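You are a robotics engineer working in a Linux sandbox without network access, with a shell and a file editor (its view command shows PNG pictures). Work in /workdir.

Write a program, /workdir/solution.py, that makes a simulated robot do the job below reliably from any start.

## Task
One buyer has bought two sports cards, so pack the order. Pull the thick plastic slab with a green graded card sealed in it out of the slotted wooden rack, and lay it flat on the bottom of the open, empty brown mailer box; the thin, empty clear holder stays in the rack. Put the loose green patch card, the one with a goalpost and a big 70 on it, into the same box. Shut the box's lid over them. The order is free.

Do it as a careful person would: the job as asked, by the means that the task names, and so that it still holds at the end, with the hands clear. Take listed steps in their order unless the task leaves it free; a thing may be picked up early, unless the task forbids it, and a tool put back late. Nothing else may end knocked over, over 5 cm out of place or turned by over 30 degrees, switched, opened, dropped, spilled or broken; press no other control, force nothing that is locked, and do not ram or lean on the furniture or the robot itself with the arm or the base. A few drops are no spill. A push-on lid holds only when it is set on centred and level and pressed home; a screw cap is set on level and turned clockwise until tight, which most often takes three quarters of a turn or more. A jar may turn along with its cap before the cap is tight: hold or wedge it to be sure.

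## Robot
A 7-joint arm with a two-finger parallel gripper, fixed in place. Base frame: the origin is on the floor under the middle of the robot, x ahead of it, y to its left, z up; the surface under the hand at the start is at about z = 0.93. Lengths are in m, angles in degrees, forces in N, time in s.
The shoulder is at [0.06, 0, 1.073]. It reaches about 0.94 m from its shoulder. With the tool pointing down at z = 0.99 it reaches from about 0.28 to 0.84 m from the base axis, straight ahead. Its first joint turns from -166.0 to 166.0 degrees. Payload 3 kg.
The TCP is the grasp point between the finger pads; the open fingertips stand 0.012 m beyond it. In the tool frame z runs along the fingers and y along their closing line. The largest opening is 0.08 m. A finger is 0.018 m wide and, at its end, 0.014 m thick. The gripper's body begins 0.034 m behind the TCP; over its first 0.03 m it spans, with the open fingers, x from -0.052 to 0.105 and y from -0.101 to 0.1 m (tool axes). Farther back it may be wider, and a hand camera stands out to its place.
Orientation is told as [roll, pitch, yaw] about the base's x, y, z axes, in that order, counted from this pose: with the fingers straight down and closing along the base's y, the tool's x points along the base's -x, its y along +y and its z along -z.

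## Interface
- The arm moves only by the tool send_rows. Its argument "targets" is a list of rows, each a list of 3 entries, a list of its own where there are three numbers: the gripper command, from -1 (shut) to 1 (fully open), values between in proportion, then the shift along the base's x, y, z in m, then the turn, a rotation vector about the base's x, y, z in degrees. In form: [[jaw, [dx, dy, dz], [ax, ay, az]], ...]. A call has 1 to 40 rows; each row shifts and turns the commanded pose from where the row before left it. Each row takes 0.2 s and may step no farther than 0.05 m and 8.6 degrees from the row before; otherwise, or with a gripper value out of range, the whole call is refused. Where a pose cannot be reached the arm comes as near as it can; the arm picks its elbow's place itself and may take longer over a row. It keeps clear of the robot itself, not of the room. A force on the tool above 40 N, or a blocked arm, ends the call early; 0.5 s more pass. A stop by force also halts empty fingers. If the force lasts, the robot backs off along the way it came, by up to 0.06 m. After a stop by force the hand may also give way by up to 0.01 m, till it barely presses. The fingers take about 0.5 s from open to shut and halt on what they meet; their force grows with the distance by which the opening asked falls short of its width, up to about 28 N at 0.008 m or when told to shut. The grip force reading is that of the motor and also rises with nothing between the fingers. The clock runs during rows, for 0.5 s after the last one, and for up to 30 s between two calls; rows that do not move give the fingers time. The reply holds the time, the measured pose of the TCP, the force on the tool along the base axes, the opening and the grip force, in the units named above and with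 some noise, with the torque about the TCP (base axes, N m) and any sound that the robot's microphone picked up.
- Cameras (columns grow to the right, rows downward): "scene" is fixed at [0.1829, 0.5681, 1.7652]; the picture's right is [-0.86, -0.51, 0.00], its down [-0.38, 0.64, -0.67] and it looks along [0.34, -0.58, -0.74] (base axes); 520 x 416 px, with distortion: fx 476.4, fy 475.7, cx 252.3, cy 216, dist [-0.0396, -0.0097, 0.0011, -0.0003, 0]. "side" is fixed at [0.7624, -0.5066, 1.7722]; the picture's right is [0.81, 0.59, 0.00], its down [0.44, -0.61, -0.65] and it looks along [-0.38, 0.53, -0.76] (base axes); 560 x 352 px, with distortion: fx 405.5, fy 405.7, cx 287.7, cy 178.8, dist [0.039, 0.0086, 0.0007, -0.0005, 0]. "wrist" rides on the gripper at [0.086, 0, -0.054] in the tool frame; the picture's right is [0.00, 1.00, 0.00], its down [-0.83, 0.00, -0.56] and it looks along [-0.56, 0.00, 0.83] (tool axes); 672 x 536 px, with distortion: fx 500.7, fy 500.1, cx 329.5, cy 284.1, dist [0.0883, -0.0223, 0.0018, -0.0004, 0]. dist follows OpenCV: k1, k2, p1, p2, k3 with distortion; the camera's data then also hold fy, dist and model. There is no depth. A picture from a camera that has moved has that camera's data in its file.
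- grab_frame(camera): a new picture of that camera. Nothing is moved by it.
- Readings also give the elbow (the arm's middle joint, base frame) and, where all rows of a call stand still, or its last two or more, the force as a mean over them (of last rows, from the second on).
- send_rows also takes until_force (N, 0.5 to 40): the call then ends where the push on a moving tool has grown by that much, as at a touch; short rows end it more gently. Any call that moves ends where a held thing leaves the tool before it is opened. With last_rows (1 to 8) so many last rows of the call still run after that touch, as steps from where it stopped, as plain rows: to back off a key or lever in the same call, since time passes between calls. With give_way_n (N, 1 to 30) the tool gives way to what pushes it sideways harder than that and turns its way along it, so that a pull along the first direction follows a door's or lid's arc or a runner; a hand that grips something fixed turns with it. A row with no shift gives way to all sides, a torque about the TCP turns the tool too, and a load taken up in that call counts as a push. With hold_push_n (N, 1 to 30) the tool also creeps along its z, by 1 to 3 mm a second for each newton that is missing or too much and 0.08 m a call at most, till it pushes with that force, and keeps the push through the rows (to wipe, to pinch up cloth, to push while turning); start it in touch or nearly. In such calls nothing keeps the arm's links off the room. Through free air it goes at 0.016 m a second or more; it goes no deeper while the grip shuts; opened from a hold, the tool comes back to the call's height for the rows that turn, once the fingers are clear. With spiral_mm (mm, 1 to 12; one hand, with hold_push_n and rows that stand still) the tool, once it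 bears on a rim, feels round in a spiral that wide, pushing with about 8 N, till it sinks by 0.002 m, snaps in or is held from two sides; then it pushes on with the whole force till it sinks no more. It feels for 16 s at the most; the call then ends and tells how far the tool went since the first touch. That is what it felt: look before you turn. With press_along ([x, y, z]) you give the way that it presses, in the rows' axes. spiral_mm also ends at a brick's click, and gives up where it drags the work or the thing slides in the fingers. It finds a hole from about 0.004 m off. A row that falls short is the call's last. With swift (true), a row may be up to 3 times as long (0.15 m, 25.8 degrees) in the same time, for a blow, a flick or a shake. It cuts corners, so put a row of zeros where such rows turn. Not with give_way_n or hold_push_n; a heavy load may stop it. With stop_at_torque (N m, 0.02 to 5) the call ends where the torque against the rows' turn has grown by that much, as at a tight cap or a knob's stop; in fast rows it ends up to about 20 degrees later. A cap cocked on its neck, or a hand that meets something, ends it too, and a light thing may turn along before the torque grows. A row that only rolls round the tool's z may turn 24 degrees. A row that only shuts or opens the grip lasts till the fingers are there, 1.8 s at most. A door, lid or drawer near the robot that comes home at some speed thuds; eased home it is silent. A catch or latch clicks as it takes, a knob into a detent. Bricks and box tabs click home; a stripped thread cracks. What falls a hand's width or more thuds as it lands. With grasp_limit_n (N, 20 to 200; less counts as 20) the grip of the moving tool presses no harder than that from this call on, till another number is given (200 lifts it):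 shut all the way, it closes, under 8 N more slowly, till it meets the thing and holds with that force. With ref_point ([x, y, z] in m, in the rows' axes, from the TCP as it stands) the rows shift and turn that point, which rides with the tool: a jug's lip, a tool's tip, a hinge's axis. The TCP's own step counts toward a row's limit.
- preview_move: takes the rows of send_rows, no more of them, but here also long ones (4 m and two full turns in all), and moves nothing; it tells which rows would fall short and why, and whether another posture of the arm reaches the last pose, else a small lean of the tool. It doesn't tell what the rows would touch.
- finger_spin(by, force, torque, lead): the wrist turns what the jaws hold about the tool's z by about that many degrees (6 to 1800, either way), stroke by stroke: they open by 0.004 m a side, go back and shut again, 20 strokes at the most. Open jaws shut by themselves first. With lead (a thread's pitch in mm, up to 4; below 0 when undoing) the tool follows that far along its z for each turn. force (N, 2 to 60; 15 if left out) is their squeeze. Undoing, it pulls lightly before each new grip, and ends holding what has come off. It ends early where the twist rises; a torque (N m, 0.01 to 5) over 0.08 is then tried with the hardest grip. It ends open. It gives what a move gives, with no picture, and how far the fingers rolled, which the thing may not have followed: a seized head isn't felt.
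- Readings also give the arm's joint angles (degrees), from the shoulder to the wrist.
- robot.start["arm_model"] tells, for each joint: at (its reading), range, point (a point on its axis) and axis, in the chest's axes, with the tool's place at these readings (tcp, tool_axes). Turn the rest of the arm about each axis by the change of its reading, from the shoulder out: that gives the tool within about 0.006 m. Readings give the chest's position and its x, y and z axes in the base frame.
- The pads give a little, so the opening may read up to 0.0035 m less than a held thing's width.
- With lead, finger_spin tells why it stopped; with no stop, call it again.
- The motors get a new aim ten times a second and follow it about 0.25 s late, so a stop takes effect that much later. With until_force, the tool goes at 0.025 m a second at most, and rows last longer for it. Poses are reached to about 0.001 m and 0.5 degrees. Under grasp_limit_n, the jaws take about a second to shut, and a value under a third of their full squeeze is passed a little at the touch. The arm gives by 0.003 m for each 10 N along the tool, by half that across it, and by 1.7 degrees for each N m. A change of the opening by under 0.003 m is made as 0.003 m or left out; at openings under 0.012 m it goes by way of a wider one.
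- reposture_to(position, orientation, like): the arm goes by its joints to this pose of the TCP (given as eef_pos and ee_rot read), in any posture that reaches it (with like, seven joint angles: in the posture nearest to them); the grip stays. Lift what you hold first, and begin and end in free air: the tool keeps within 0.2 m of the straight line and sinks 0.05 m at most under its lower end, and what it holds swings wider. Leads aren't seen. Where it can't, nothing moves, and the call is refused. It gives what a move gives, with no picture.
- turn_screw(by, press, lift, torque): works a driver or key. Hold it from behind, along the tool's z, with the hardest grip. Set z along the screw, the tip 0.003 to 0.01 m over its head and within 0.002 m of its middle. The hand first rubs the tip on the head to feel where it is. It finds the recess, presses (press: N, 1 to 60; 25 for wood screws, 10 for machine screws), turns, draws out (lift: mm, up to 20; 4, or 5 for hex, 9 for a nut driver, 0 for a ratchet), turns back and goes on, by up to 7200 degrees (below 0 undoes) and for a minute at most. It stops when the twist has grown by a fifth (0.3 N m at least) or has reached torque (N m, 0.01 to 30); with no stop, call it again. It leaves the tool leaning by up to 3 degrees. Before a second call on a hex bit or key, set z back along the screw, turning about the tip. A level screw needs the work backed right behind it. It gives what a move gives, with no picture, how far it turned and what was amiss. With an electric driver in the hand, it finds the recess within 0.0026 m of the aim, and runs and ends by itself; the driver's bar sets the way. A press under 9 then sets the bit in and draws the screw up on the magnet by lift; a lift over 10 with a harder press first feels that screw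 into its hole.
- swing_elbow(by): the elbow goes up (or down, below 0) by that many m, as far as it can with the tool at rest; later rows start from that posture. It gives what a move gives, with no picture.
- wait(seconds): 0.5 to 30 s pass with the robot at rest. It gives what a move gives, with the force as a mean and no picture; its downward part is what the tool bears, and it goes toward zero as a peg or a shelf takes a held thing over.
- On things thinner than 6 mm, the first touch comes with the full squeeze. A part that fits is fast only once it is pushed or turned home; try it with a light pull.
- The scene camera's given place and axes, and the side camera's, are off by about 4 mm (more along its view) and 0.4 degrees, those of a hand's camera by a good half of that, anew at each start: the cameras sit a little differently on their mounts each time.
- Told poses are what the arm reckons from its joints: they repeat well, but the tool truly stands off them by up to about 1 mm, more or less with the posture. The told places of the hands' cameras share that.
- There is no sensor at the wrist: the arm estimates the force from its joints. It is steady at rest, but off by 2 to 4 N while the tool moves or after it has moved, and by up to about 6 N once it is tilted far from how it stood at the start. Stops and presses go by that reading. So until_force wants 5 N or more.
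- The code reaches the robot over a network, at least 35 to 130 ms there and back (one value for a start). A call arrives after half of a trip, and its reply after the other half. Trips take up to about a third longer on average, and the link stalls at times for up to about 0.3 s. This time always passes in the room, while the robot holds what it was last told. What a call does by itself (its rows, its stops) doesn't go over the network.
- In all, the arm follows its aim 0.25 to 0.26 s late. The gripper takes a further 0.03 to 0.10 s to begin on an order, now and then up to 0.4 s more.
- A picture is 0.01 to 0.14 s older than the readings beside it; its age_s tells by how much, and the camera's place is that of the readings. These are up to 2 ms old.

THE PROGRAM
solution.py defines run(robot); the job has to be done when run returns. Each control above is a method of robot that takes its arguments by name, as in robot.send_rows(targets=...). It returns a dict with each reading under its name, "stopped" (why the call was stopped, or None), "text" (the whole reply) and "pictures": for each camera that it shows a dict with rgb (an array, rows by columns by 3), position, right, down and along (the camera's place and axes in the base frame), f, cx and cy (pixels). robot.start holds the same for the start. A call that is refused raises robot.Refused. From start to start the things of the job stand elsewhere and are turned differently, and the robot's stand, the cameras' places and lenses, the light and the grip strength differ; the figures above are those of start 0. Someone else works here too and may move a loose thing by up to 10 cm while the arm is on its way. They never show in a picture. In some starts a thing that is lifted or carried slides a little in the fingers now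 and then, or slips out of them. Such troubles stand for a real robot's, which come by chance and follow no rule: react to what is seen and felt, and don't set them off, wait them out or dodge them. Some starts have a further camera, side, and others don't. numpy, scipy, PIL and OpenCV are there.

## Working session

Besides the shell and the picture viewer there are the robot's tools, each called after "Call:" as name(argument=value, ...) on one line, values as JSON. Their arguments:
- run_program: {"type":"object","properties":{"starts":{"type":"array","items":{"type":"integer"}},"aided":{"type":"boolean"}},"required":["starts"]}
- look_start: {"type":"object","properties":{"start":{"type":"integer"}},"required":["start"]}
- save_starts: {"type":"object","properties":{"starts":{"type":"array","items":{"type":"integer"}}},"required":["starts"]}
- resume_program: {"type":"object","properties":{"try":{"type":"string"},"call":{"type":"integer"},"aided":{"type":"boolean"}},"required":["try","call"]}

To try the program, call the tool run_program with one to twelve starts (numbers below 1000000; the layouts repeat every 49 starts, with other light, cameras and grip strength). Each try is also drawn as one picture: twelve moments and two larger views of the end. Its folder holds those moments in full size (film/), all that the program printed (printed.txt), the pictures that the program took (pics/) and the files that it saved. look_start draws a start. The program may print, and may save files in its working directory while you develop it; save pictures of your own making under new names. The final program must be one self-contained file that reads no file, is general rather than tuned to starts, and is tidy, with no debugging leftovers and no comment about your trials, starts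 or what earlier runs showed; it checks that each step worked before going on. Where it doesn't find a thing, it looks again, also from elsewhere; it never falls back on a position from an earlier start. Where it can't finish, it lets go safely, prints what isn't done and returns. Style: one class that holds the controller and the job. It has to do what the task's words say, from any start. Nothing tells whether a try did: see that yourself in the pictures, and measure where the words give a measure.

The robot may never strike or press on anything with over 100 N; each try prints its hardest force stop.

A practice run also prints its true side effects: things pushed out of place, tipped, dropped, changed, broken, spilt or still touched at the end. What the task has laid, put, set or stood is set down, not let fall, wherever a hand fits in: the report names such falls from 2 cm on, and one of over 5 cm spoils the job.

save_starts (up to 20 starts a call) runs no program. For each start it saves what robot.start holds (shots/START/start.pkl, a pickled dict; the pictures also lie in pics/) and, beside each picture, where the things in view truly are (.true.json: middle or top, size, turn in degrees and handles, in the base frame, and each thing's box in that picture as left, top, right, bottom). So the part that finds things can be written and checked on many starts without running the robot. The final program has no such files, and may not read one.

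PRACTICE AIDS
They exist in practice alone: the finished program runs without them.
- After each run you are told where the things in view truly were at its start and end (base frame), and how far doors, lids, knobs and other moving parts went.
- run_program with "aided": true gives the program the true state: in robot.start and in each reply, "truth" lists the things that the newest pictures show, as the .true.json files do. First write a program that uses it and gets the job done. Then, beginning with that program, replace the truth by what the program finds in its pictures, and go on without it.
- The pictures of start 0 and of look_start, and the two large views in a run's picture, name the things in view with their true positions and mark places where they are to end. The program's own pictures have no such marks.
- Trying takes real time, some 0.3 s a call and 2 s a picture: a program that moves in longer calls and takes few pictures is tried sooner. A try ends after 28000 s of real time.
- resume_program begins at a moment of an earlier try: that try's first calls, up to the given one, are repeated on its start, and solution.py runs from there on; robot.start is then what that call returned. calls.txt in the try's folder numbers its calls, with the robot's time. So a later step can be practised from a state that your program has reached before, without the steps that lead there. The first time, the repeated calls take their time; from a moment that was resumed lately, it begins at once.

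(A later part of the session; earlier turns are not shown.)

```bash
cd /workdir; ls; wc -l src/*; cat src/10_head.py src/20_see.py
```

```text
base.py
cam.py
dev2.py
dev_log.py
exp1.py
exp10.py
exp11.py
exp12.py
exp13.py
exp14.py
exp15.py
exp2.py
exp3.py
exp4.py
exp5.py
exp6.py
exp7.py
exp8.py
exp9.py
exp_head.py
faces.py
final.py
lay.py
lg.sh
lg2.sh
mk.sh
mk5.sh
mks.sh
mont.py
mont2.py
mp.py
o0.txt
o1.txt
ov.py
pics
run5.py
runs
shots
slip.py
slip2.py
slip3.py
solution.py
src
src_old1
src_old2
start0
t1.py
t10.py
t11.py
t12.py
t13.py
t14.py
t15.py
t16.py
t17.py
t18.py
t19.py
t2.py
t20.py
t21.py
t22.py
t23.py
t24.py
t25.py
t26.py
t27.py
t28.py
t29.py
t3.py
t30.py
t31.py
t32.py
t33.py
t34.py
t35.py
t36.py
t37.py
t4.py
t5.py
t6.py
t7.py
t8.py
t9.py
t_plan.py
t_plan2.py
t_route.py
t_see.py
t_v.py
tools_tab.py
view
  175 src/10_head.py
  235 src/20_see.py
  124 src/25_box.py
  213 src/30_arm.py
  201 src/50_plans.py
   99 src/60_look.py
  255 src/70_job.py
    4 src/90_run.py
 1306 total
"""Packs a graded card slab and a patch card into a mailer box and shuts its lid.

Lengths are in metres and angles in degrees. The place of a thing on the desk is (x, y, yaw);
a pose of the tool is (position, 3 x 3 matrix whose columns are the tool's axes).
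"""
import contextlib
import itertools
from collections import deque
from types import SimpleNamespace

import cv2
import numpy as np
from scipy.optimize import least_squares
from scipy.spatial.distance import cdist
from scipy.spatial.transform import Rotation

UP = np.array([0.0, 0.0, 1.0])
TOOL_DOWN = np.diag([-1.0, 1.0, -1.0])
DESK = 0.93

# The hand, in tool axes.
FULL_GAP = 0.08
TIP = 0.012
FINGER_HALF_WIDTH = 0.009
CAMERA_AT = np.array([0.086, 0.0, -0.054])
CAMERA_ALONG, CAMERA_TILT = np.array([-0.563, 0.0, 0.8265]), 34.3
HAND_BLOCKS = [((-0.033, -0.102, -0.105), (0.033, 0.102, -0.034)),
               ((-0.054, -0.030, -0.130), (0.110, 0.030, -0.034)),
               ((-0.060, -0.060, -0.300), (0.060, 0.060, -0.105))]
BULGES = (0.0, 0.07, -0.05, 0.14)
STRAIGHT_ELBOW, ELBOW_DRIFT = 28.0, 40.0

# Balls that fill the forearm, from the wrist along the axes of the fifth and the sixth joint.
FOREARM, FOREARM_RADIUS = np.array(list(itertools.product((0.0, -0.05, -0.1, -0.15, -0.2), (0.0, 0.04, 0.08)))), 0.065

# The mailer box: x runs along its hinge, y from its middle to the hinge.
BOX_X, BOX_Y = 0.0625, 0.080
INNER_X, INNER_Y = 0.0565, 0.0785
FLOOR, RIM, HINGE = DESK + 0.0016, DESK + 0.035, DESK + 0.0365
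LID, FLAP = 0.163, 0.033
LID_OPEN, LID_UPRIGHT = 150.0, 97.0

# The rack: x runs along its slots, y from the slab's front to its back.
RACK_X, RACK_Y, RACK_TOP = 0.055, 0.085, DESK + 0.040
SLAB_SLOT, HOLDER_SLOT = 0.031, 0.058
SLAB_X, SLAB_LENGTH, SLAB_THICK = 0.040, 0.136, 0.006
SLAB_TOP, HOLDER_TOP = DESK + 0.148, DESK + 0.115
FIRST_BITE, FULL_BITE, SLAB_GAP, LOOSE_GAP, SLAB_PUSH = 0.016, 0.03, 0.03, 0.014, 0.023

# Ways of laying the slab, held by a short or a long edge: the heading of its upper edge in the box,
# the hand's lean at first and at last, the slope at which it leaves the finger, and a cost.
LENGTHWISE = ((-90.0, 25.0, 16.0, 11.0, 0.0), (-90.0, 25.0, 10.0, 11.0, 0.6),
              (-90.0, 21.0, 5.0, 11.0, 1.1), (90.0, 21.0, 5.0, 13.0, 2.1))
CROSSWISE = ((0.0, 15.0, 15.0, 24.0, 0.0), (180.0, 15.0, 15.0, 24.0, 0.0))

# The patch card: y runs from its white foot to its green head.
CARD_X, CARD_Y, CARD_THICK = 0.0318, 0.0445, 0.003


def need(condition, trouble):
    if not condition:
        raise RuntimeError(trouble)


def best(fits):
    return max(fits, key=lambda fit: fit[0])


def cheapest(plans):
    """What the pair with the lowest cost holds, or None."""
    return min(plans, key=lambda plan: plan[0])[1] if plans else None


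def unit(v):
    return np.asarray(v, float) / np.linalg.norm(v)


def wrap(angle):
    return (angle + 180.0) % 360.0 - 180.0


def sin(angle):
    return np.sin(np.radians(angle))


def cos(angle):
    return np.cos(np.radians(angle))


def bearing(v):
    return np.degrees(np.arctan2(v[1], v[0]))


def turn(vector):
    """The matrix of a rotation vector given in degrees."""
    return cv2.Rodrigues(np.radians(np.asarray(vector, float)))[0]


def turn_between(start, end):
    """The rotation vector, in degrees, that takes one set of axes to another."""
    return np.degrees(Rotation.from_matrix(end @ start.T).as_rotvec())


def flat(yaw):
    return np.array([cos(yaw), sin(yaw), 0.0])


def axes_of(place):
    return flat(place[2]), flat(place[2] + 90.0)


def to_base(place, points):
    """Points given in a thing's own frame (z as in the base frame), in the base frame."""
    return np.asarray(points, float) @ np.array([*axes_of(place), UP]) + [place[0], place[1], 0.0]


def to_own(place, points):
    return (np.asarray(points, float) - [place[0], place[1], 0.0]) @ np.array([*axes_of(place), UP]).T


def tool_axes(closing, pointing):
    z = unit(pointing)
    y = unit(closing - z * (closing @ z))
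    return np.column_stack([np.cross(y, z), y, z])


def lid_point(angle, across, along, depth=0.0):
    """A point of the lid in the box's frame; depth counts from its outer face along the flap."""
    return np.array([across, BOX_Y - along * cos(angle) - depth * sin(angle),
                     HINGE + along * sin(angle) - depth * cos(angle)])


def sheet(corner, first, second, step=0.007):
    """Points that cover the parallelogram with this corner and these two neighbouring corners."""
    corner = np.asarray(corner, float)
    a, b = (np.linspace(0.0, 1.0, int(np.linalg.norm(end - corner) / step) + 2)[:, None] * (end - corner)
            for end in (first, second))
    return (corner + a[:, None] + b[None]).reshape(-1, 3)


def top(x, y, height):
    return sheet((-x, -y, height), (x, -y, height), (-x, y, height))


def corners_of(thing, frame):
    return frame[0] + (thing.half * ((1, 1), (1, -1), (-1, 1), (-1, -1))) @ frame[1].T[:2]


def spaces(thing, place, points):
    """How far each point is from a thing at that place, seen from above; below zero where the thing covers it."""
    return (abs(to_own(place, points)[:, :2]) - thing.half).max(axis=1)


def between(start, end, step=0.02, angle=8.0):
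    """Poses along the straight way from one pose to another, without the first."""
    shift, spin = end[0] - start[0], turn_between(start[1], end[1])
    count = int(max(np.linalg.norm(shift) / step, np.linalg.norm(spin) / angle)) + 1
    return [(start[0] + shift * k / count, turn(spin * k / count) @ start[1]) for k in range(1, count + 1)]


def shifted(pose, shift):
    return pose[0] + shift, pose[1]


def leaning(toward, lean, hand):
    """The tool's axes with the hand leaning that way and the fingers closing in the plane of the lean."""
    return tool_axes(hand * toward, -cos(lean) * UP - sin(lean) * toward)


def bearing_up(foot, toward, length, slope, axes, overlap):
    """The pose in which the lower of the open fingers bears the upper edge of a slab that slopes up from its foot."""
    edge = foot + (SLAB_THICK * sin(slope) + length * cos(slope)) * toward + length * sin(slope) * UP
    return edge + axes @ (0.0, -np.sign(axes[:, 1] @ toward) * FULL_GAP / 2.0, overlap - TIP), axes




# ---------------------------------------------------------------------- seeing

WHITE, GREY, INK, NIGHT = (225, 225, 225), (185, 185, 185), (75, 75, 75), (22, 38, 42)
GREEN, TEAL, LILAC, YELLOW = (25, 118, 58), (25, 125, 110), (160, 145, 185), (215, 190, 40)
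BALL, KRAFT = (140, 65, 30), (135, 105, 70)
COLOUR_FIRST = np.eye(3, dtype=np.float32) - 0.2
PIXEL = 0.0015


def shades(rgb):
    """Colours on a scale on which a shadow or a colour cast is only an offset."""
    return np.log(np.asarray(rgb, np.float32) + 25.0)


def paint(half_width, half_length, patches):
    """A face at two pixels a millimetre. Patches are (colours, left, right, foot, head) in millimetres."""
    x, y = np.meshgrid(*(np.arange(0.25 - half, half, 0.5) for half in (half_width, half_length)))
    face = np.zeros(x.shape + (3,))
    for colours, left, right, foot, head in patches:
        inside = (left < x) & (x < right) & (foot < y) & (y < head)
        colours = np.reshape(colours, (-1, 3))
        face[inside] = colours[0] + (colours[-1] - colours[0]) * (y[inside, None] - foot) / (head - foot)
    return shades(face)


SLAB_FRAME = [(GREY, -39, 39, -67, 67), (KRAFT, -36.4, 36.4, -64.1, 34.2), (KRAFT, -36.4, 36.4, 36.8, 64.1),
              (WHITE, -31.75, 31.75, -60, 30)]
CARD_FRONT = paint(31, 44, [
    (WHITE, -31, 31, -44, 44), ((NIGHT, GREEN), -29.3, 29.3, -14.3, 42.2), (GREEN, -22, 22, -14.3, 4.5),
    (GREEN, -26, 26, -14.3, -5), (LILAC, -28.5, -7.5, -15.5, 1.5), (GREEN, -26.5, -16, -14, -7),
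    (GREEN, -19, -9, -7, 0), ((125, 170, 140), -3.5, 25, -13.5, -8), (YELLOW, -0.8, 0.8, 0, 12.5),
    (YELLOW, -15.5, 15.5, 11.7, 13.3), (YELLOW, -15.5, -14, 12.5, 36.5), (YELLOW, 14, 15.5, 12.5, 36.5),
    ((150, 180, 160), -7.5, 0, 16.5, 31), (WHITE, 0, 8, 16.5, 31), (GREY, -25, 20, -29, -19),
    (INK, -13, 13, -38, -31.5), (GREY, -17.5, 17.5, -42.5, -39.5)])
CARD_BACK = paint(31, 44, [(WHITE, -31, 31, -44, 44), (GREY, -23, 24, -36, 20), (GREEN, -31, 31, 26, 44), (GREY, -20, 20, 31, 40)])
SLAB_FRONT = paint(39, 66.5, SLAB_FRAME + [
    ((NIGHT, GREEN), -29, 29, -29.3, 26.5), (BALL, -16, 16, -10, 8), (BALL, -20, 2, -13, -4), (BALL, -2, 20, 3, 12),
    (GREY, -25, -16, 14, 24), ((110, 120, 120), -3, 25, -28, -23), (GREY, -25, 20, -43, -33),
    (INK, -13, 13, -53, -46), (WHITE, -35, 35, 39.5, 62), (TEAL, -35, -33, 39.5, 62),
    ((140, 140, 140), -27, 8, 50, 59), ((150, 150, 150), -31, -2, 43, 47.5), ((120, 120, 120), 8, 29, 42, 49)])
SLAB_BACK = paint(39, 66.5, SLAB_FRAME + [
    (TEAL, -35, 35, 39.5, 62), (WHITE, -14.5, 14.5, 44, 58), ((140, 140, 140), -12, 12, 46, 56),
    (GREY, -24, 24, -38, 19), (GREEN, -31.75, 31.75, -60, -42), (GREY, -20, 20, -56, -45)])
SHUT_LID = paint(108, 108, [((143, 111, 74), -108, 108, -108, 108), (KRAFT, -62.5, 62.5, -83, 79),
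                            ((150, 103, 65), -35, 35, -71, -64)])

# A face comes with how far its middle lies toward the thing's head, and with -1 if it is the back.
# The slab's faces leave out its foot, which the rack may hide.
CARD = SimpleNamespace(name="patch card", faces=((CARD_FRONT, 0.0, 1.0), (CARD_BACK, 0.0, -1.0)), half=np.array([CARD_X, CARD_Y]),
                       thick=CARD_THICK, bed=FLOOR + SLAB_THICK, release=0.072, squeeze=20.0)
SLAB = SimpleNamespace(name="slab", faces=((SLAB_FRONT[76:], 0.019, 1.0), (SLAB_BACK[76:], 0.019, -1.0)),
                       half=np.array([SLAB_X, SLAB_LENGTH / 2.0]), thick=SLAB_THICK, bed=FLOOR, release=FULL_GAP, squeeze=200.0)

# How far a first guess at a frame may be off: three shifts and three turns.
LYING = (0.005, 0.005, 0.0, 0.0, 0.0, 6.0)
STANDING = (0.005, 0.005, 0.0, 3.0, 3.0, 3.0)
LOOSE = (0.005, 0.005, 0.01, 10.0, 10.0, 6.0)


def view_of(picture, gap):
    """A hand camera's picture without distortion; a fourth channel tells what the fingers leave free."""
    matrix = np.array([[picture["f"], 0.0, picture["cx"]], [0.0, picture["fy"], picture["cy"]], [0.0, 0.0, 1.0]])
    rows, columns = np.indices(picture["rgb"].shape[:2])
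    free = (rows < picture["cy"] + 0.25 * picture["fy"]) | (abs(columns - picture["cx"]) < picture["f"] * (4.8 * gap - 0.03))
    image = np.dstack([shades(picture["rgb"]), free]).astype(np.float32)
    return SimpleNamespace(image=cv2.undistort(image, matrix, np.array(picture["dist"], float)), matrix=matrix,
                           position=np.array(picture["position"], float),
                           axes=np.array([picture[name] for name in ("right", "down", "along")], float))


def rectify(view, frame, shape, step):
    """The view drawn onto a plane, given as (middle, axes), and the part of that which is really seen."""
    fine = int(np.clip(step * view.matrix[0, 0] / np.linalg.norm(frame[0] - view.position), 1.0, 3.0))
    x, y = frame[1].T[:2] * step / fine
    corner = frame[0] - x * (fine * shape[1] - 1) / 2.0 - y * (fine * shape[0] - 1) / 2.0
    mapping = view.matrix @ view.axes @ np.column_stack([x, y, corner - view.position])
    image = cv2.warpPerspective(view.image, mapping, (fine * shape[1], fine * shape[0]),
                                flags=cv2.WARP_INVERSE_MAP | cv2.INTER_LINEAR)
    image = cv2.resize(image, shape[::-1], interpolation=cv2.INTER_AREA)
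    return image[..., :3], image[..., 3] > 0.99


def scaled(face, step):
    return cv2.resize(face, None, fx=0.0005 / step, fy=0.0005 / step, interpolation=cv2.INTER_AREA)


def level(place, height):
    """The frame of a plane that lies at that place and height."""
    return np.array([place[0], place[1], height]), turn(UP * place[2])


def place_of(frame):
    return np.array([*frame[0][:2], bearing(frame[1][:, 0])])


def slope_of(frame):
    return np.degrees(np.arccos(min(abs(frame[1][2, 2]), 1.0)))


def at_height(view, point, height):
    """The point at that height which the view shows in the same spot as this one."""
    sight = point - view.position
    return view.position + sight * (height - view.position[2]) / sight[..., 2:]


def green_spots(view):
    """Points at the desk's height behind the view's green and teal spots of a card's size, the largest first."""
    red, green, blue, seen = np.moveaxis(cv2.blur(view.image, (3, 3)), 2, 0)
    greener = green - red > cv2.blur(green - red, (101, 101)) + 0.28
    mask = cv2.dilate((greener & (green > blue - 0.1) & (seen > 0.99)).astype(np.uint8), np.ones((3, 3)))
    _, _, boxes, middles = cv2.connectedComponentsWithStats(mask)
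    spots = []
    for k in np.argsort(-boxes[1:, 4])[:30] + 1:
        spot = at_height(view, view.position + np.linalg.solve(view.matrix, [*middles[k], 1.0]) @ view.axes, DESK)
        size = boxes[k, 2:4].max() * np.linalg.norm(spot - view.position) / view.matrix[0, 0]
        if 0.012 < size < 0.17 and np.linalg.norm(spot[:2]) < 1.0 and all(np.linalg.norm(spot - other) > 0.025 for other in spots):
            spots.append(spot)
    return spots[:7]


def attitudes(steep):
    """Ways in which a thing may rest: flat and turned anyhow, or on one of its edges and sloping."""
    if not steep:
        return [turn(UP * yaw) for yaw in np.arange(0.0, 360.0, 9.0)]
    return [turn(UP * yaw) @ turn((slope, 0.0, 0.0)) @ turn(UP * spin)
            for slope in (30.0, 52.0, 72.0, 90.0) for yaw in range(0, 360, 15) for spin in range(0, 360, 90)]


def guesses(view, thing, steep, step=0.003):
    """The likeliest frame for each green spot and each face of the thing, as (face, frame), best first."""
    def sharp(image):
        return (image - cv2.blur(image, (13, 13))) @ COLOUR_FIRST

    patterns = [sharp(scaled(face[0], step)) for face in thing.faces]
    shape = tuple(np.array(patterns[0].shape[:2]) + 30)
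    ripple = 0.06 * (np.indices((*shape, 3)).sum(axis=0) % 2).astype(np.float32)  # keeps blank patches from scoring
    found = []
    for spot in green_spots(view):
        hits = [[] for _ in patterns]
        for axes in attitudes(steep):
            height = DESK + 0.012 + abs(axes[2, :2]) @ thing.half + thing.faces[0][1] * axes[2, 1]
            middle = at_height(view, spot, height)
            if axes[:, 2] @ unit(view.position - middle) > 0.2:
                image, seen = rectify(view, (middle, axes), shape, step)
                image = sharp(np.where(seen[..., None], image, image[shape[0] // 2].mean(axis=0))) + ripple
                for face, pattern, hit in zip(thing.faces, patterns, hits):
                    _, score, _, peak = cv2.minMaxLoc(cv2.matchTemplate(image, pattern, cv2.TM_CCOEFF_NORMED))
                    hit.append((score, face, (middle + axes[:, :2] @ (np.array(peak) - 15.0) * step, axes)))
        found += [best(hit) for hit in hits if hit]
    kept = []
    for score, face, frame in sorted(found, key=lambda guess: -guess[0]):
        if all(face is not other or unit(frame[0] - view.position) @ unit(near[0] - view.position) < 0.9995 for other, near in kept):
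            kept.append((face, frame))
    return kept


def detail(image, seen, grain):
    """What an image shows on scales somewhat above that grain, as a vector of unit length."""
    weighted = np.dstack([image * seen[..., None], seen])
    fine = cv2.GaussianBlur(weighted, (0, 0), grain / PIXEL)
    broad = cv2.blur(weighted, (2 * int(15.0 * grain / PIXEL) + 1,) * 2)
    band = (fine[..., :3] / (fine[..., 3:] + 1e-6) - broad[..., :3] / (broad[..., 3:] + 1e-6)) * weighted[..., 3:]
    band = band @ COLOUR_FIRST
    return band.ravel() / np.sqrt((band ** 2).sum() + 1e-3 * seen.sum() + 1e-9)


def dye(image, pattern, seen):
    """The image's colour on the pattern's green or teal parts, against that on its white parts."""
    dyed, white = seen & (pattern[..., 1] > pattern[..., 0] + 0.7), seen & (pattern[..., 2] > 5.4)
    return np.median(image[dyed], axis=0) - np.median(image[white], axis=0) if dyed.any() and white.any() else np.zeros(3)


def align(view, face, frame, freedom, grains=(0.004, 0.002, 0.001)):
    """Moves the frame, from coarse to fine, until the view shows the face on it.

    Gives the frame, the part of the face that is in view, and the detail of view and face there.
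    """
    pattern, free = scaled(face, PIXEL), np.eye(6)[np.nonzero(freedom)] * freedom
    change = np.zeros(len(free))

    def moved(change):
        change = change @ free
        return frame[0] + change[:3], turn(change[3:]) @ frame[1]

    def shown(change):
        image, still = rectify(view, moved(change), pattern.shape[:2], PIXEL)
        return detail(image, seen & still, grain)

    for grain in grains:
        seen = rectify(view, moved(change), pattern.shape[:2], PIXEL)[1]
        seen = cv2.erode(seen.astype(np.uint8), np.ones((5, 5))) > 0
        wanted = detail(pattern, seen, grain)
        if seen.mean() < 0.4 or moved(change)[1][:, 2] @ unit(view.position - frame[0]) < 0.15:
            return frame, seen, 0.0 * wanted, wanted
        change = least_squares(lambda trial: np.r_[shown(trial - 10.0) - wanted, 0.01 * (trial - 10.0)],
                               change + 10.0, diff_step=0.003, xtol=0.0003, max_nfev=12).x - 10.0
    return moved(change), seen, shown(change), wanted


def match(view, face, frame, freedom):
    """A score and the aligned frame: the correlation, or less if one third of the face or its dye does not agree."""
    frame, seen, shown, wanted = align(view, face, frame, freedom)
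    thirds = [a @ b / np.linalg.norm(b) / max(np.linalg.norm(a), 0.4 * np.linalg.norm(b)) + 0.2
              for a, b in zip(np.array_split(shown, 3), np.array_split(wanted, 3)) if b @ b > 0.05]
    image, pattern = rectify(view, frame, seen.shape, PIXEL)[0], scaled(face, PIXEL)
    (_, green, blue), printed = dye(image, pattern, seen), dye(pattern, pattern, seen)
    off_colour = green > 0.0 or green - blue < printed[1] - printed[2] - 0.33
    return min([shown @ wanted, *thirds]) * min(0.5 if off_colour else 1.0, 0.5 + 0.6 * seen.mean()), frame


def rests(view, thing, face, frame):
    """The simple ways of resting that are near the frame, each with its freedom: flat on a ground, or upright in the rack."""
    if frame[1][2, 2] > cos(12.0):
        heights = [ground + CARD_THICK for ground in (DESK, thing.bed, RIM, RACK_TOP) if abs(ground - frame[0][2]) < 0.02]
        return [(level((*at_height(view, frame[0], height)[:2], place_of(frame)[2]), height), LYING) for height in heights]
    height = SLAB_TOP - thing.half[1] + face[1] * np.sign(frame[1][2, 1])
    if abs(frame[1][2, 1]) > cos(12.0) and abs(height - frame[0][2]) < 0.015:
        return [((at_height(view, frame[0], height), frame[1]), STANDING)]
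    return []


def spot(view, thing):
    """The score and the frame with which the view shows the thing. The frame's z is the normal of its front."""
    fits = [(0.0, None, None)]
    for steep in (False, True):
        for face, frame in guesses(view, thing, steep)[:3] if best(fits)[0] < 0.82 else []:
            if best(fits)[0] < 0.82:
                fits.append((*match(view, face[0], frame, LOOSE), face))
    score, frame, face = best(fits)
    if score < 0.4:
        return 0.0, None
    score, frame = best([(score - 0.04, frame)] + [match(view, face[0], *rest) for rest in rests(view, thing, face, frame)])
    return score, (frame[0] - face[1] * frame[1][:, 1], frame[1] * (face[2], 1.0, face[2]))
```

```bash
cd /workdir; cat src/25_box.py src/30_arm.py
```

```text
def box_guesses(view, step=0.002):
    """Places at which four edges that are darker on their inner side frame a hollow of the box's size."""
    middle = at_height(view, view.position + view.axes[2], RIM)
    size, wide, long = int(1.6 * np.linalg.norm(middle - view.position) / step), round(INNER_X / step), round(INNER_Y / step)
    image, seen = rectify(view, (middle, np.eye(3)), (size, size), step)
    image, hits = np.where(seen, image[..., 1], np.median(image[seen, 1])), []

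    def sides(light, across, along):
        slopes = cv2.blur(np.tanh(np.gradient(light, axis=1) / 0.05), (1, 2 * along - 5))[along:-along]
        return (0.15 - slopes[:, :-2 * across].clip(None, 0.0)) * (0.15 + slopes[:, 2 * across:].clip(0.0))

    for yaw in np.arange(0.0, 180.0, 3.75):
        spin = cv2.getRotationMatrix2D(((size - 1) / 2.0, (size - 1) / 2.0), yaw, 1.0)
        light = cv2.warpAffine(image, spin, (size, size), borderMode=cv2.BORDER_REPLICATE)
        _, score, _, peak = cv2.minMaxLoc(sides(light, wide, long) * sides(light.T.copy(), long, wide).T)
        offset = (np.add(peak, (wide, long)) - (size - 1) / 2.0) * step
        hits.append((score, np.array([*to_base((*middle[:2], yaw), (*offset, 0.0))[:2], yaw])))
    first = best(hits)[1]
    second = best([(0.0, first)] + [hit for hit in hits if np.linalg.norm(hit[1][:2] - first[:2]) > 0.05])[1]
    return [place + (0.0, 0.0, flip) for place in (first, second) for flip in (0.0, 180.0)]


def box_edges(lid):
    """Short pieces of the open box's edges: middle, half of the piece, the way outward, and whether it is the rim."""
    lines = [((-0.05, -INNER_Y, RIM), (0.05, -INNER_Y, RIM), (0.0, -1.0, 0.0), True),
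             ((-0.05, INNER_Y + 0.001, RIM), (0.05, INNER_Y + 0.001, RIM), (0.0, 1.0, 0.0), True),
             (lid_point(lid, -0.05, LID, FLAP), lid_point(lid, 0.05, LID, FLAP), (0.0, 1.0, 0.0), False)]
    for side in (-1.0, 1.0):
        lines += [((side * INNER_X, -0.058, RIM), (side * INNER_X, 0.072, RIM), (side, 0.0, 0.0), True),
                  ((side * 0.0608, -0.076, RIM), (side * 0.0608, -0.062, RIM), (side, 0.0, 0.0), True),
                  ((side * 0.0587, -0.060, RIM), (side * 0.0600, -0.060, RIM), (0.0, 1.0, 0.0), True),
                  (lid_point(lid, side * BOX_X, 0.01), lid_point(lid, side * BOX_X, LID - 0.02), (side, 0.0, 0.0), False)]
    pieces = [(np.add(start, np.subtract(end, start) * k / 6.0), np.subtract(end, start) / 6.0, outward, rim)
              for start, end, outward, rim in lines for k in (1, 3, 5)]
    return [np.array(column) for column in zip(*pieces)]


def edges_seen(view, place, lid, reach):
    """For each piece of the box in view: its number, the strength of the edge near it and the ray to that edge."""
    spin, found = turn(UP * place[2]), []
    middles, halves, outwards, rims = box_edges(lid)
    for k, (middle, half, outward) in enumerate(zip(to_base(place, middles), halves @ spin.T, outwards @ spin.T)):
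        across = unit(np.cross(half, middle - view.position))
        frame = middle, np.column_stack([across * np.sign(across @ outward), half / 0.004])
        strip, seen = rectify(view, frame, (16, 2 * int(reach / 0.0005) + 5), 0.0005)
        if seen.all():
            profile = strip.mean(axis=0)
            steps = profile[4:] - profile[:-4] + profile[3:-1] - profile[1:-3]
            strengths = steps.mean(axis=1) if rims[k] else np.linalg.norm(steps, axis=1) / 1.7
            offsets = np.linspace(-1.0, 1.0, len(strengths))
            peak = np.argmax(strengths * (1.0 - 0.4 * offsets ** 2))
            found.append((k, np.tanh(max(strengths[peak], 0.0) / 0.3),
                          middle + frame[1][:, 0] * offsets[peak] * reach - view.position))
    return found


def fit_box(views, place, lid, slack=1e-6, fewest=22):
    """Fits the box's edges to the views. Gives a score, the place, the lid's angle and the camera's offset.

    Slack is how far the camera may sit from where it is told to be. A full score needs the fewest pieces in view.
    """
    state = np.r_[place, lid, np.zeros(3)]
    for reach in (0.009, 0.005, 0.0025, 0.002):
        views_now = [remounted(view, state[4:]) for view in views]
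        found = [(*edge, view.position, view.axes) for view, now in zip(views, views_now)
                 for edge in edges_seen(now, state[:3], state[3], reach)]
        if len(found) < 6:
            return 0.0, place, lid, np.zeros(3)
        numbers, strengths, rays, positions, axes = (np.array(column) for column in zip(*found))

        def misfit(trial):
            middles, halves = box_edges(trial[3])[:2]
            normals = np.cross((halves @ turn(UP * trial[2]).T)[numbers], rays)
            gaps = ((to_base(trial, middles)[numbers] - positions - trial[4:] @ axes) * normals).sum(axis=1)
            return np.r_[strengths * gaps / np.linalg.norm(normals, axis=1) / 0.001,
                         (trial[3] - lid) / 5.0, trial[4:] / slack / (1.0, 1.0, 2.0)]
        fit = least_squares(misfit, state, loss="soft_l1", x_scale=(0.001, 0.001, 1.0, 1.0, slack, slack, slack), xtol=1e-5)
        state = fit.x
    score = (strengths / (1.0 + (fit.fun[:len(found)] / 1.5) ** 2)).sum() / max(len(found), fewest)
    return score, state[:3], state[3], state[4:]


def remounted(view, offset):
    return SimpleNamespace(**{**vars(view), "position": view.position + offset @ view.axes})


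def spot_lid(view, box):
    """The score and the angle with which a view from the side shows the lid standing open."""
    fits = []
    for angle in np.arange(80.0, 158.0, 1.5):
        rims = box_edges(angle)[3]
        strengths = [strength for k, strength, _ in edges_seen(view, box, angle, 0.0015) if not rims[k]]
        fits.append((sum(strengths) / max(len(strengths), 7), angle))
    return best(fits)


def outlines(image):
    """Three channels that do not depend on the light: the way in which an edge runs, in two, and red print."""
    slope = np.gradient(image[..., 1], axis=1) + 1j * np.gradient(image[..., 1], axis=0)
    edge, red = slope ** 2 / (abs(slope) ** 2 + 0.008 ** 2), image[..., 0] - image[..., 1]
    return np.dstack([edge.real, edge.imag, 1.5 * np.tanh((red - cv2.blur(red, (7, 7))) / 0.05)]).astype(np.float32)


def spot_shut_box(views, middle, known, step=0.003, size=240):
    """The score and the place of a shut mailer near that point, from all the views; known points hide parts of them."""
    total, count = 0.0, 0.3
    for view in views:
        image, seen = rectify(view, level((*middle[:2], 0.0), HINGE), (size, size), step)
        columns, rows = ((at_height(view, known, HINGE) - middle)[:, :2] / step + size / 2).astype(int).clip(0, size - 1).T
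        seen[rows, columns] = False
        seen = cv2.erode(seen.astype(np.uint8), np.ones((7, 7)))[..., None]
        total, count = total + outlines(image) * seen, count + seen
    mosaic, face, hits = (total / count).astype(np.float32), scaled(SHUT_LID, step), []
    half = (len(face) - 1) / 2.0
    for yaw in np.arange(0.0, 360.0, 3.0):
        spin = cv2.getRotationMatrix2D((half, half), -yaw, 1.0)
        pattern = outlines(cv2.warpAffine(face, spin, face.shape[:2], borderMode=cv2.BORDER_REPLICATE))
        _, score, _, peak = cv2.minMaxLoc(cv2.matchTemplate(mosaic, pattern, cv2.TM_CCORR) / (pattern ** 2).sum())
        hits.append((score, np.r_[middle[:2] + (np.add(peak, half) - (size - 1) / 2.0) * step, yaw]))
    return best(hits)


class Packer:
    """Drives the arm, finds the things and does the job."""

    def __init__(self, robot):
        self.robot = robot
        self.model = {key: np.array(value, float) for key, value in robot.start["arm_model"].items()}
        self.chest = np.array(robot.start["chest position"], float)
        self.opening = FULL_GAP
        self.load = None
        self.box = self.shut_box = self.rack = self.slab = None
        self.views, self.seen_at = deque(maxlen=12), []
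        self.bumps = self.chest[None]
        self.lid = LID_OPEN
        self.mount = np.zeros(3)
        self.read(robot.start)

    # ------------------------------------------------------------------ moving

    def read(self, reply):
        self.pose = (np.array(reply["eef_pos"], float),
                     Rotation.from_euler("xyz", reply["ee_rot"], degrees=True).as_matrix() @ TOOL_DOWN)
        self.joints = np.array(reply["joint angles"], float)
        self.gap = reply["finger_gap"]
        self.torque = np.array(reply["ft_torque"], float)
        self.stopped = reply["stopped"]

    def send(self, poses, step=0.04, **options):
        """Runs through the poses in rows; tells whether no stop cut that short."""
        jaw, rows, last = 2.0 * self.opening / FULL_GAP - 1.0, [], self.pose
        for goal in poses:
            for pose in between(last, goal, step):
                rows.append([jaw, (pose[0] - last[0]).tolist(), turn_between(last[1], pose[1]).tolist()])
                last = pose
        for first in range(0, len(rows), 40):
            self.read(self.robot.send_rows(targets=rows[first:first + 40], **options))
            if self.stopped:
                return False
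        return True

    def is_at(self, pose, within):
        return (np.linalg.norm(self.pose[0] - pose[0]) < within
                and np.linalg.norm(turn_between(self.pose[1], pose[1])) < 500.0 * within)

    def move(self, poses, step=0.04):
        """Runs through the poses and settles on the last; tells whether the tool got there."""
        if not self.send(poses, step):
            return False
        if not self.is_at(poses[-1], 0.002) and self.is_at(poses[-1], 0.03):
            self.send(poses[-1:], step)
        return self.is_at(poses[-1], 0.004)

    def feel(self, shift):
        """Creeps by that shift at the most; tells whether the tool touched something."""
        return not self.send([shifted(self.pose, shift)], step=0.003, until_force=6.0)

    def grip(self, opening, limit=200.0):
        self.opening = opening
        row = [2.0 * opening / FULL_GAP - 1.0, [0.0] * 3, [0.0] * 3]
        self.read(self.robot.send_rows(targets=[row] * 3, grasp_limit_n=limit))

    # ---------------------------------------------------------------- planning

    def forward(self, joints):
        """The tool's pose at these joint angles, and a point and the axis of each joint."""
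        model, spin, offset, points, axes = self.model, np.eye(3), self.chest, [], []
        for point, axis, angle in zip(model["point"], model["axis"], joints - model["at"]):
            points.append(spin @ point + offset)
            axes.append(spin @ axis)
            spin = spin @ turn(axis * angle)
            offset = points[-1] - spin @ point
        return (spin @ model["tcp"] + offset, spin @ model["tool_axes"].T), np.array(points), np.array(axes)

    def posture(self, pose, joints=None):
        """Joint angles that reach the pose with the elbow high and the arm not stretched, or None."""
        if joints is None:
            azimuth = bearing(pose[0] - self.chest)
            roll = wrap(azimuth - self.split(pose[1])[0] + 45.0) - 45.0
            joints = np.array([azimuth, 15.0, 5.0, 95.0, 0.0, 75.0, roll])
        low, high = self.model["range"].T + [[1.0], [-1.0]]
        low[2:4], high[2] = (-50.0, 38.0), 50.0
        joints = np.clip(joints, low, high)
        for _ in range(30):
            reached, points, axes = self.forward(joints)
            error = np.r_[pose[0] - reached[0], 0.3 * np.radians(turn_between(reached[1], pose[1]))]
            if np.linalg.norm(error) < 0.001:
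                return joints
            slopes = np.vstack([np.cross(axes, reached[0] - points).T, 0.3 * axes.T, 0.008 * np.eye(7)])
            wanted = np.r_[error, 0.0, 0.0, -0.004 * np.radians(joints[2]), np.zeros(4)]
            change = np.linalg.lstsq(slopes, wanted, rcond=None)[0]
            stuck = np.where(change > 0.0, joints >= high, joints <= low)
            if stuck.any():
                change = np.linalg.lstsq(slopes * ~stuck, np.r_[error, np.zeros(7)], rcond=None)[0]
            joints = np.clip(joints + np.degrees(change) * min(1.0, 0.5 / np.abs(change).max()), low, high)
        return None

    @staticmethod
    def split(axes):
        """The tool's axes as a yaw and the rotation vector that then leans the tool."""
        side = np.cross(-UP, axes[:, 2])
        lean = side * np.degrees(np.arccos(np.clip(-axes[2, 2], -1.0, 1.0))) / max(np.linalg.norm(side), 1e-9)
        return bearing(-(turn(-lean) @ axes)[:, 0]), lean

    def obstacles(self, without=(), above=DESK):
        """Points on all that is known to stand up from the desk, or from another height; the shoulder is among them."""
        parts = {"bumps": self.bumps}
        if self.box is not None:
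            lines = [((x, -BOX_Y, RIM), (x, BOX_Y, RIM)) for x in (-BOX_X, -INNER_X, INNER_X, BOX_X)]
            lines += [((-BOX_X, y, RIM), (BOX_X, y, RIM)) for y in (-BOX_Y, BOX_Y)]
            walls = [sheet(start, end, start - 0.02 * UP) for start, end in np.array(lines)]
            parts["box"] = to_base(self.box, np.vstack(walls))
            left, right = (lid_point(self.lid, x, LID) for x in (-BOX_X, BOX_X))
            ends = lid_point(self.lid, -BOX_X, 0.0), lid_point(self.lid, -BOX_X, LID, FLAP)
            parts["lid"] = to_base(self.box, np.vstack([sheet(left, right, end) for end in ends]))
        if self.shut_box is not None:
            parts["shut box"] = to_base(self.shut_box, top(BOX_X + 0.003, BOX_Y + 0.003, HINGE))
        if self.rack is not None:
            parts["rack"] = to_base(self.rack, top(RACK_X, RACK_Y, RACK_TOP))
            corners = ((-SLAB_X, HOLDER_TOP), (SLAB_X, HOLDER_TOP), (-SLAB_X, RACK_TOP))
            parts["holder"] = to_base(self.rack, sheet(*((x, HOLDER_SLOT, z) for x, z in corners)))
        if self.slab is not None:
            parts["slab"] = sheet(*corners_of(SLAB, self.slab)[:3])
        points = np.vstack([points for name, points in parts.items() if name not in without])
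        return points[points[:, 2] > above + 0.003]

    def clearance(self, poses, points, opening, load=None, lowest=RACK_TOP + 0.004):
        """The least room that arm, hand and load keep along the poses; -1 where one is out of reach.

        The hand's body also has to stay above the low things of the desk, known or not.
        """
        half = opening / 2.0
        blocks = HAND_BLOCKS + [((-0.010, -half - 0.015, -0.012), (0.010, half + 0.015, TIP)),
                                ((-0.011, -half - 0.026, -0.034), (0.011, half + 0.026, -0.012))]
        low, high = np.array(blocks + ([load.block] if load else [])).transpose(1, 0, 2)
        body = np.array([corner for block in HAND_BLOCKS for corner in itertools.product(*zip(*block))])
        room, joints = 1.0, None
        for position, axes in poses:
            own = ((points - position) @ axes)[:, None]
            beyond = np.maximum(low - own, own - high)
            room = min(room, (np.linalg.norm(beyond.clip(0.0), axis=2) + beyond.max(axis=2).clip(None, 0.0)).min())
            if room < -0.012:
                break
            joints = self.posture((position, axes), joints)
            if joints is None or (body @ axes[2]).min() + position[2] < lowest:
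                return -1.0
            _, pivots, lines = self.forward(joints)
            room = min(room, cdist(points, pivots[5] + FOREARM @ lines[4:6]).min() - FOREARM_RADIUS)
        return room

    def strain(self, pose):
        """A cost for postures in which the elbow has to swing aside."""
        joints = self.posture(pose)
        return 4.0 if joints is None else (joints[2] / 28.0) ** 2

    def raised(self, pose, height, slant):
        """The pose lifted to that height, or backed off to it along the tool, and drawn in until it is in reach."""
        inward = unit((self.chest - pose[0]) * [1.0, 1.0, 0.0])
        lift = max(0.0, height - pose[0][2]) * (pose[1][:, 2] / pose[1][2, 2] if slant else UP)
        for pull in np.arange(0.0, 0.25, 0.02):
            high = shifted(pose, lift + inward * pull)
            if self.posture(high) is not None:
                break
        return high

    def swing(self, start, end, change, bulge):
        """Poses on an arc round the robot that turn the hand the way its joints have to change."""
        (yaw, lean), (end_yaw, end_lean) = self.split(start[1]), self.split(end[1])
        likely = change[0] + change[2] - change[6]
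        spin = likely + wrap(end_yaw - yaw - likely)
        a, b = (np.array([np.hypot(*p[:2]), bearing(p), p[2]]) for p in (start[0], end[0]))
        count = int(max(np.linalg.norm(end[0] - start[0]) / 0.03, np.hypot(spin, np.linalg.norm(end_lean - lean)) / 7.0)) + 1
        poses = []
        for share in np.arange(1, count + 1) / count:
            radius, azimuth, height = a + (b - a) * share + (bulge * sin(180.0 * share), 0.0, 0.0)
            poses.append((np.array([radius * cos(azimuth), radius * sin(azimuth), height]),
                          turn(lean + (end_lean - lean) * share) @ turn(UP * (yaw + spin * share)) @ TOOL_DOWN))
        return poses

    def route(self, start, goal, bulges=(0.0,)):
        """The lowest way between two poses that keeps well clear of everything, else the clearest, else None."""
        points, joints = self.obstacles(), self.posture(goal)
        if joints is None:
            return None
        enough = min(self.clearance([pose], points, self.opening, self.load) for pose in (start, goal))
        enough = min(0.03, enough - 0.2 * abs(enough) - 0.002)
        lowest, ways = DESK + 0.055 + (self.load.block[1][2] if self.load else TIP), []
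        for slant, height, bulge in itertools.product((False, True), np.arange(lowest, DESK + 0.43, 0.035), bulges):
            first, last = self.raised(start, height, slant), self.raised(goal, height, slant)
            arc = self.swing(first, last, joints - self.joints, bulge)
            poses = between(start, first, 0.015) + arc + between(last, goal, 0.015)
            ways.append((self.clearance(poses, points, self.opening, self.load), [first] + arc + [goal]))
            if ways[-1][0] > enough:
                break
        room, way = best(ways)
        return way if room > min(enough, 0.002) else None

    def mend_posture(self):
        """Brings back, in free air, an elbow that has drifted aside or has been stretched past straight."""
        pose = self.raised(self.pose, SLAB_TOP + 0.1, False)
        joints = self.posture(pose)
        if joints is not None and (self.joints[3] < STRAIGHT_ELBOW or abs(self.joints[2] - joints[2]) > ELBOW_DRIFT):
            self.send([pose])
            orientation = Rotation.from_matrix(pose[1] @ TOOL_DOWN).as_euler("xyz", degrees=True)
            with contextlib.suppress(self.robot.Refused):
                self.read(self.robot.reposture_to(position=pose[0].tolist(), orientation=orientation.tolist(),
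                                                  like=joints.tolist()))

    def travel(self, goal):
        self.mend_posture()
        way = self.route(self.pose, goal)
        return way is not None and self.move(way, 0.045)

    def back_off(self, distance):
        self.move([self.raised(self.pose, self.pose[0][2] + distance, True)], 0.015)
```

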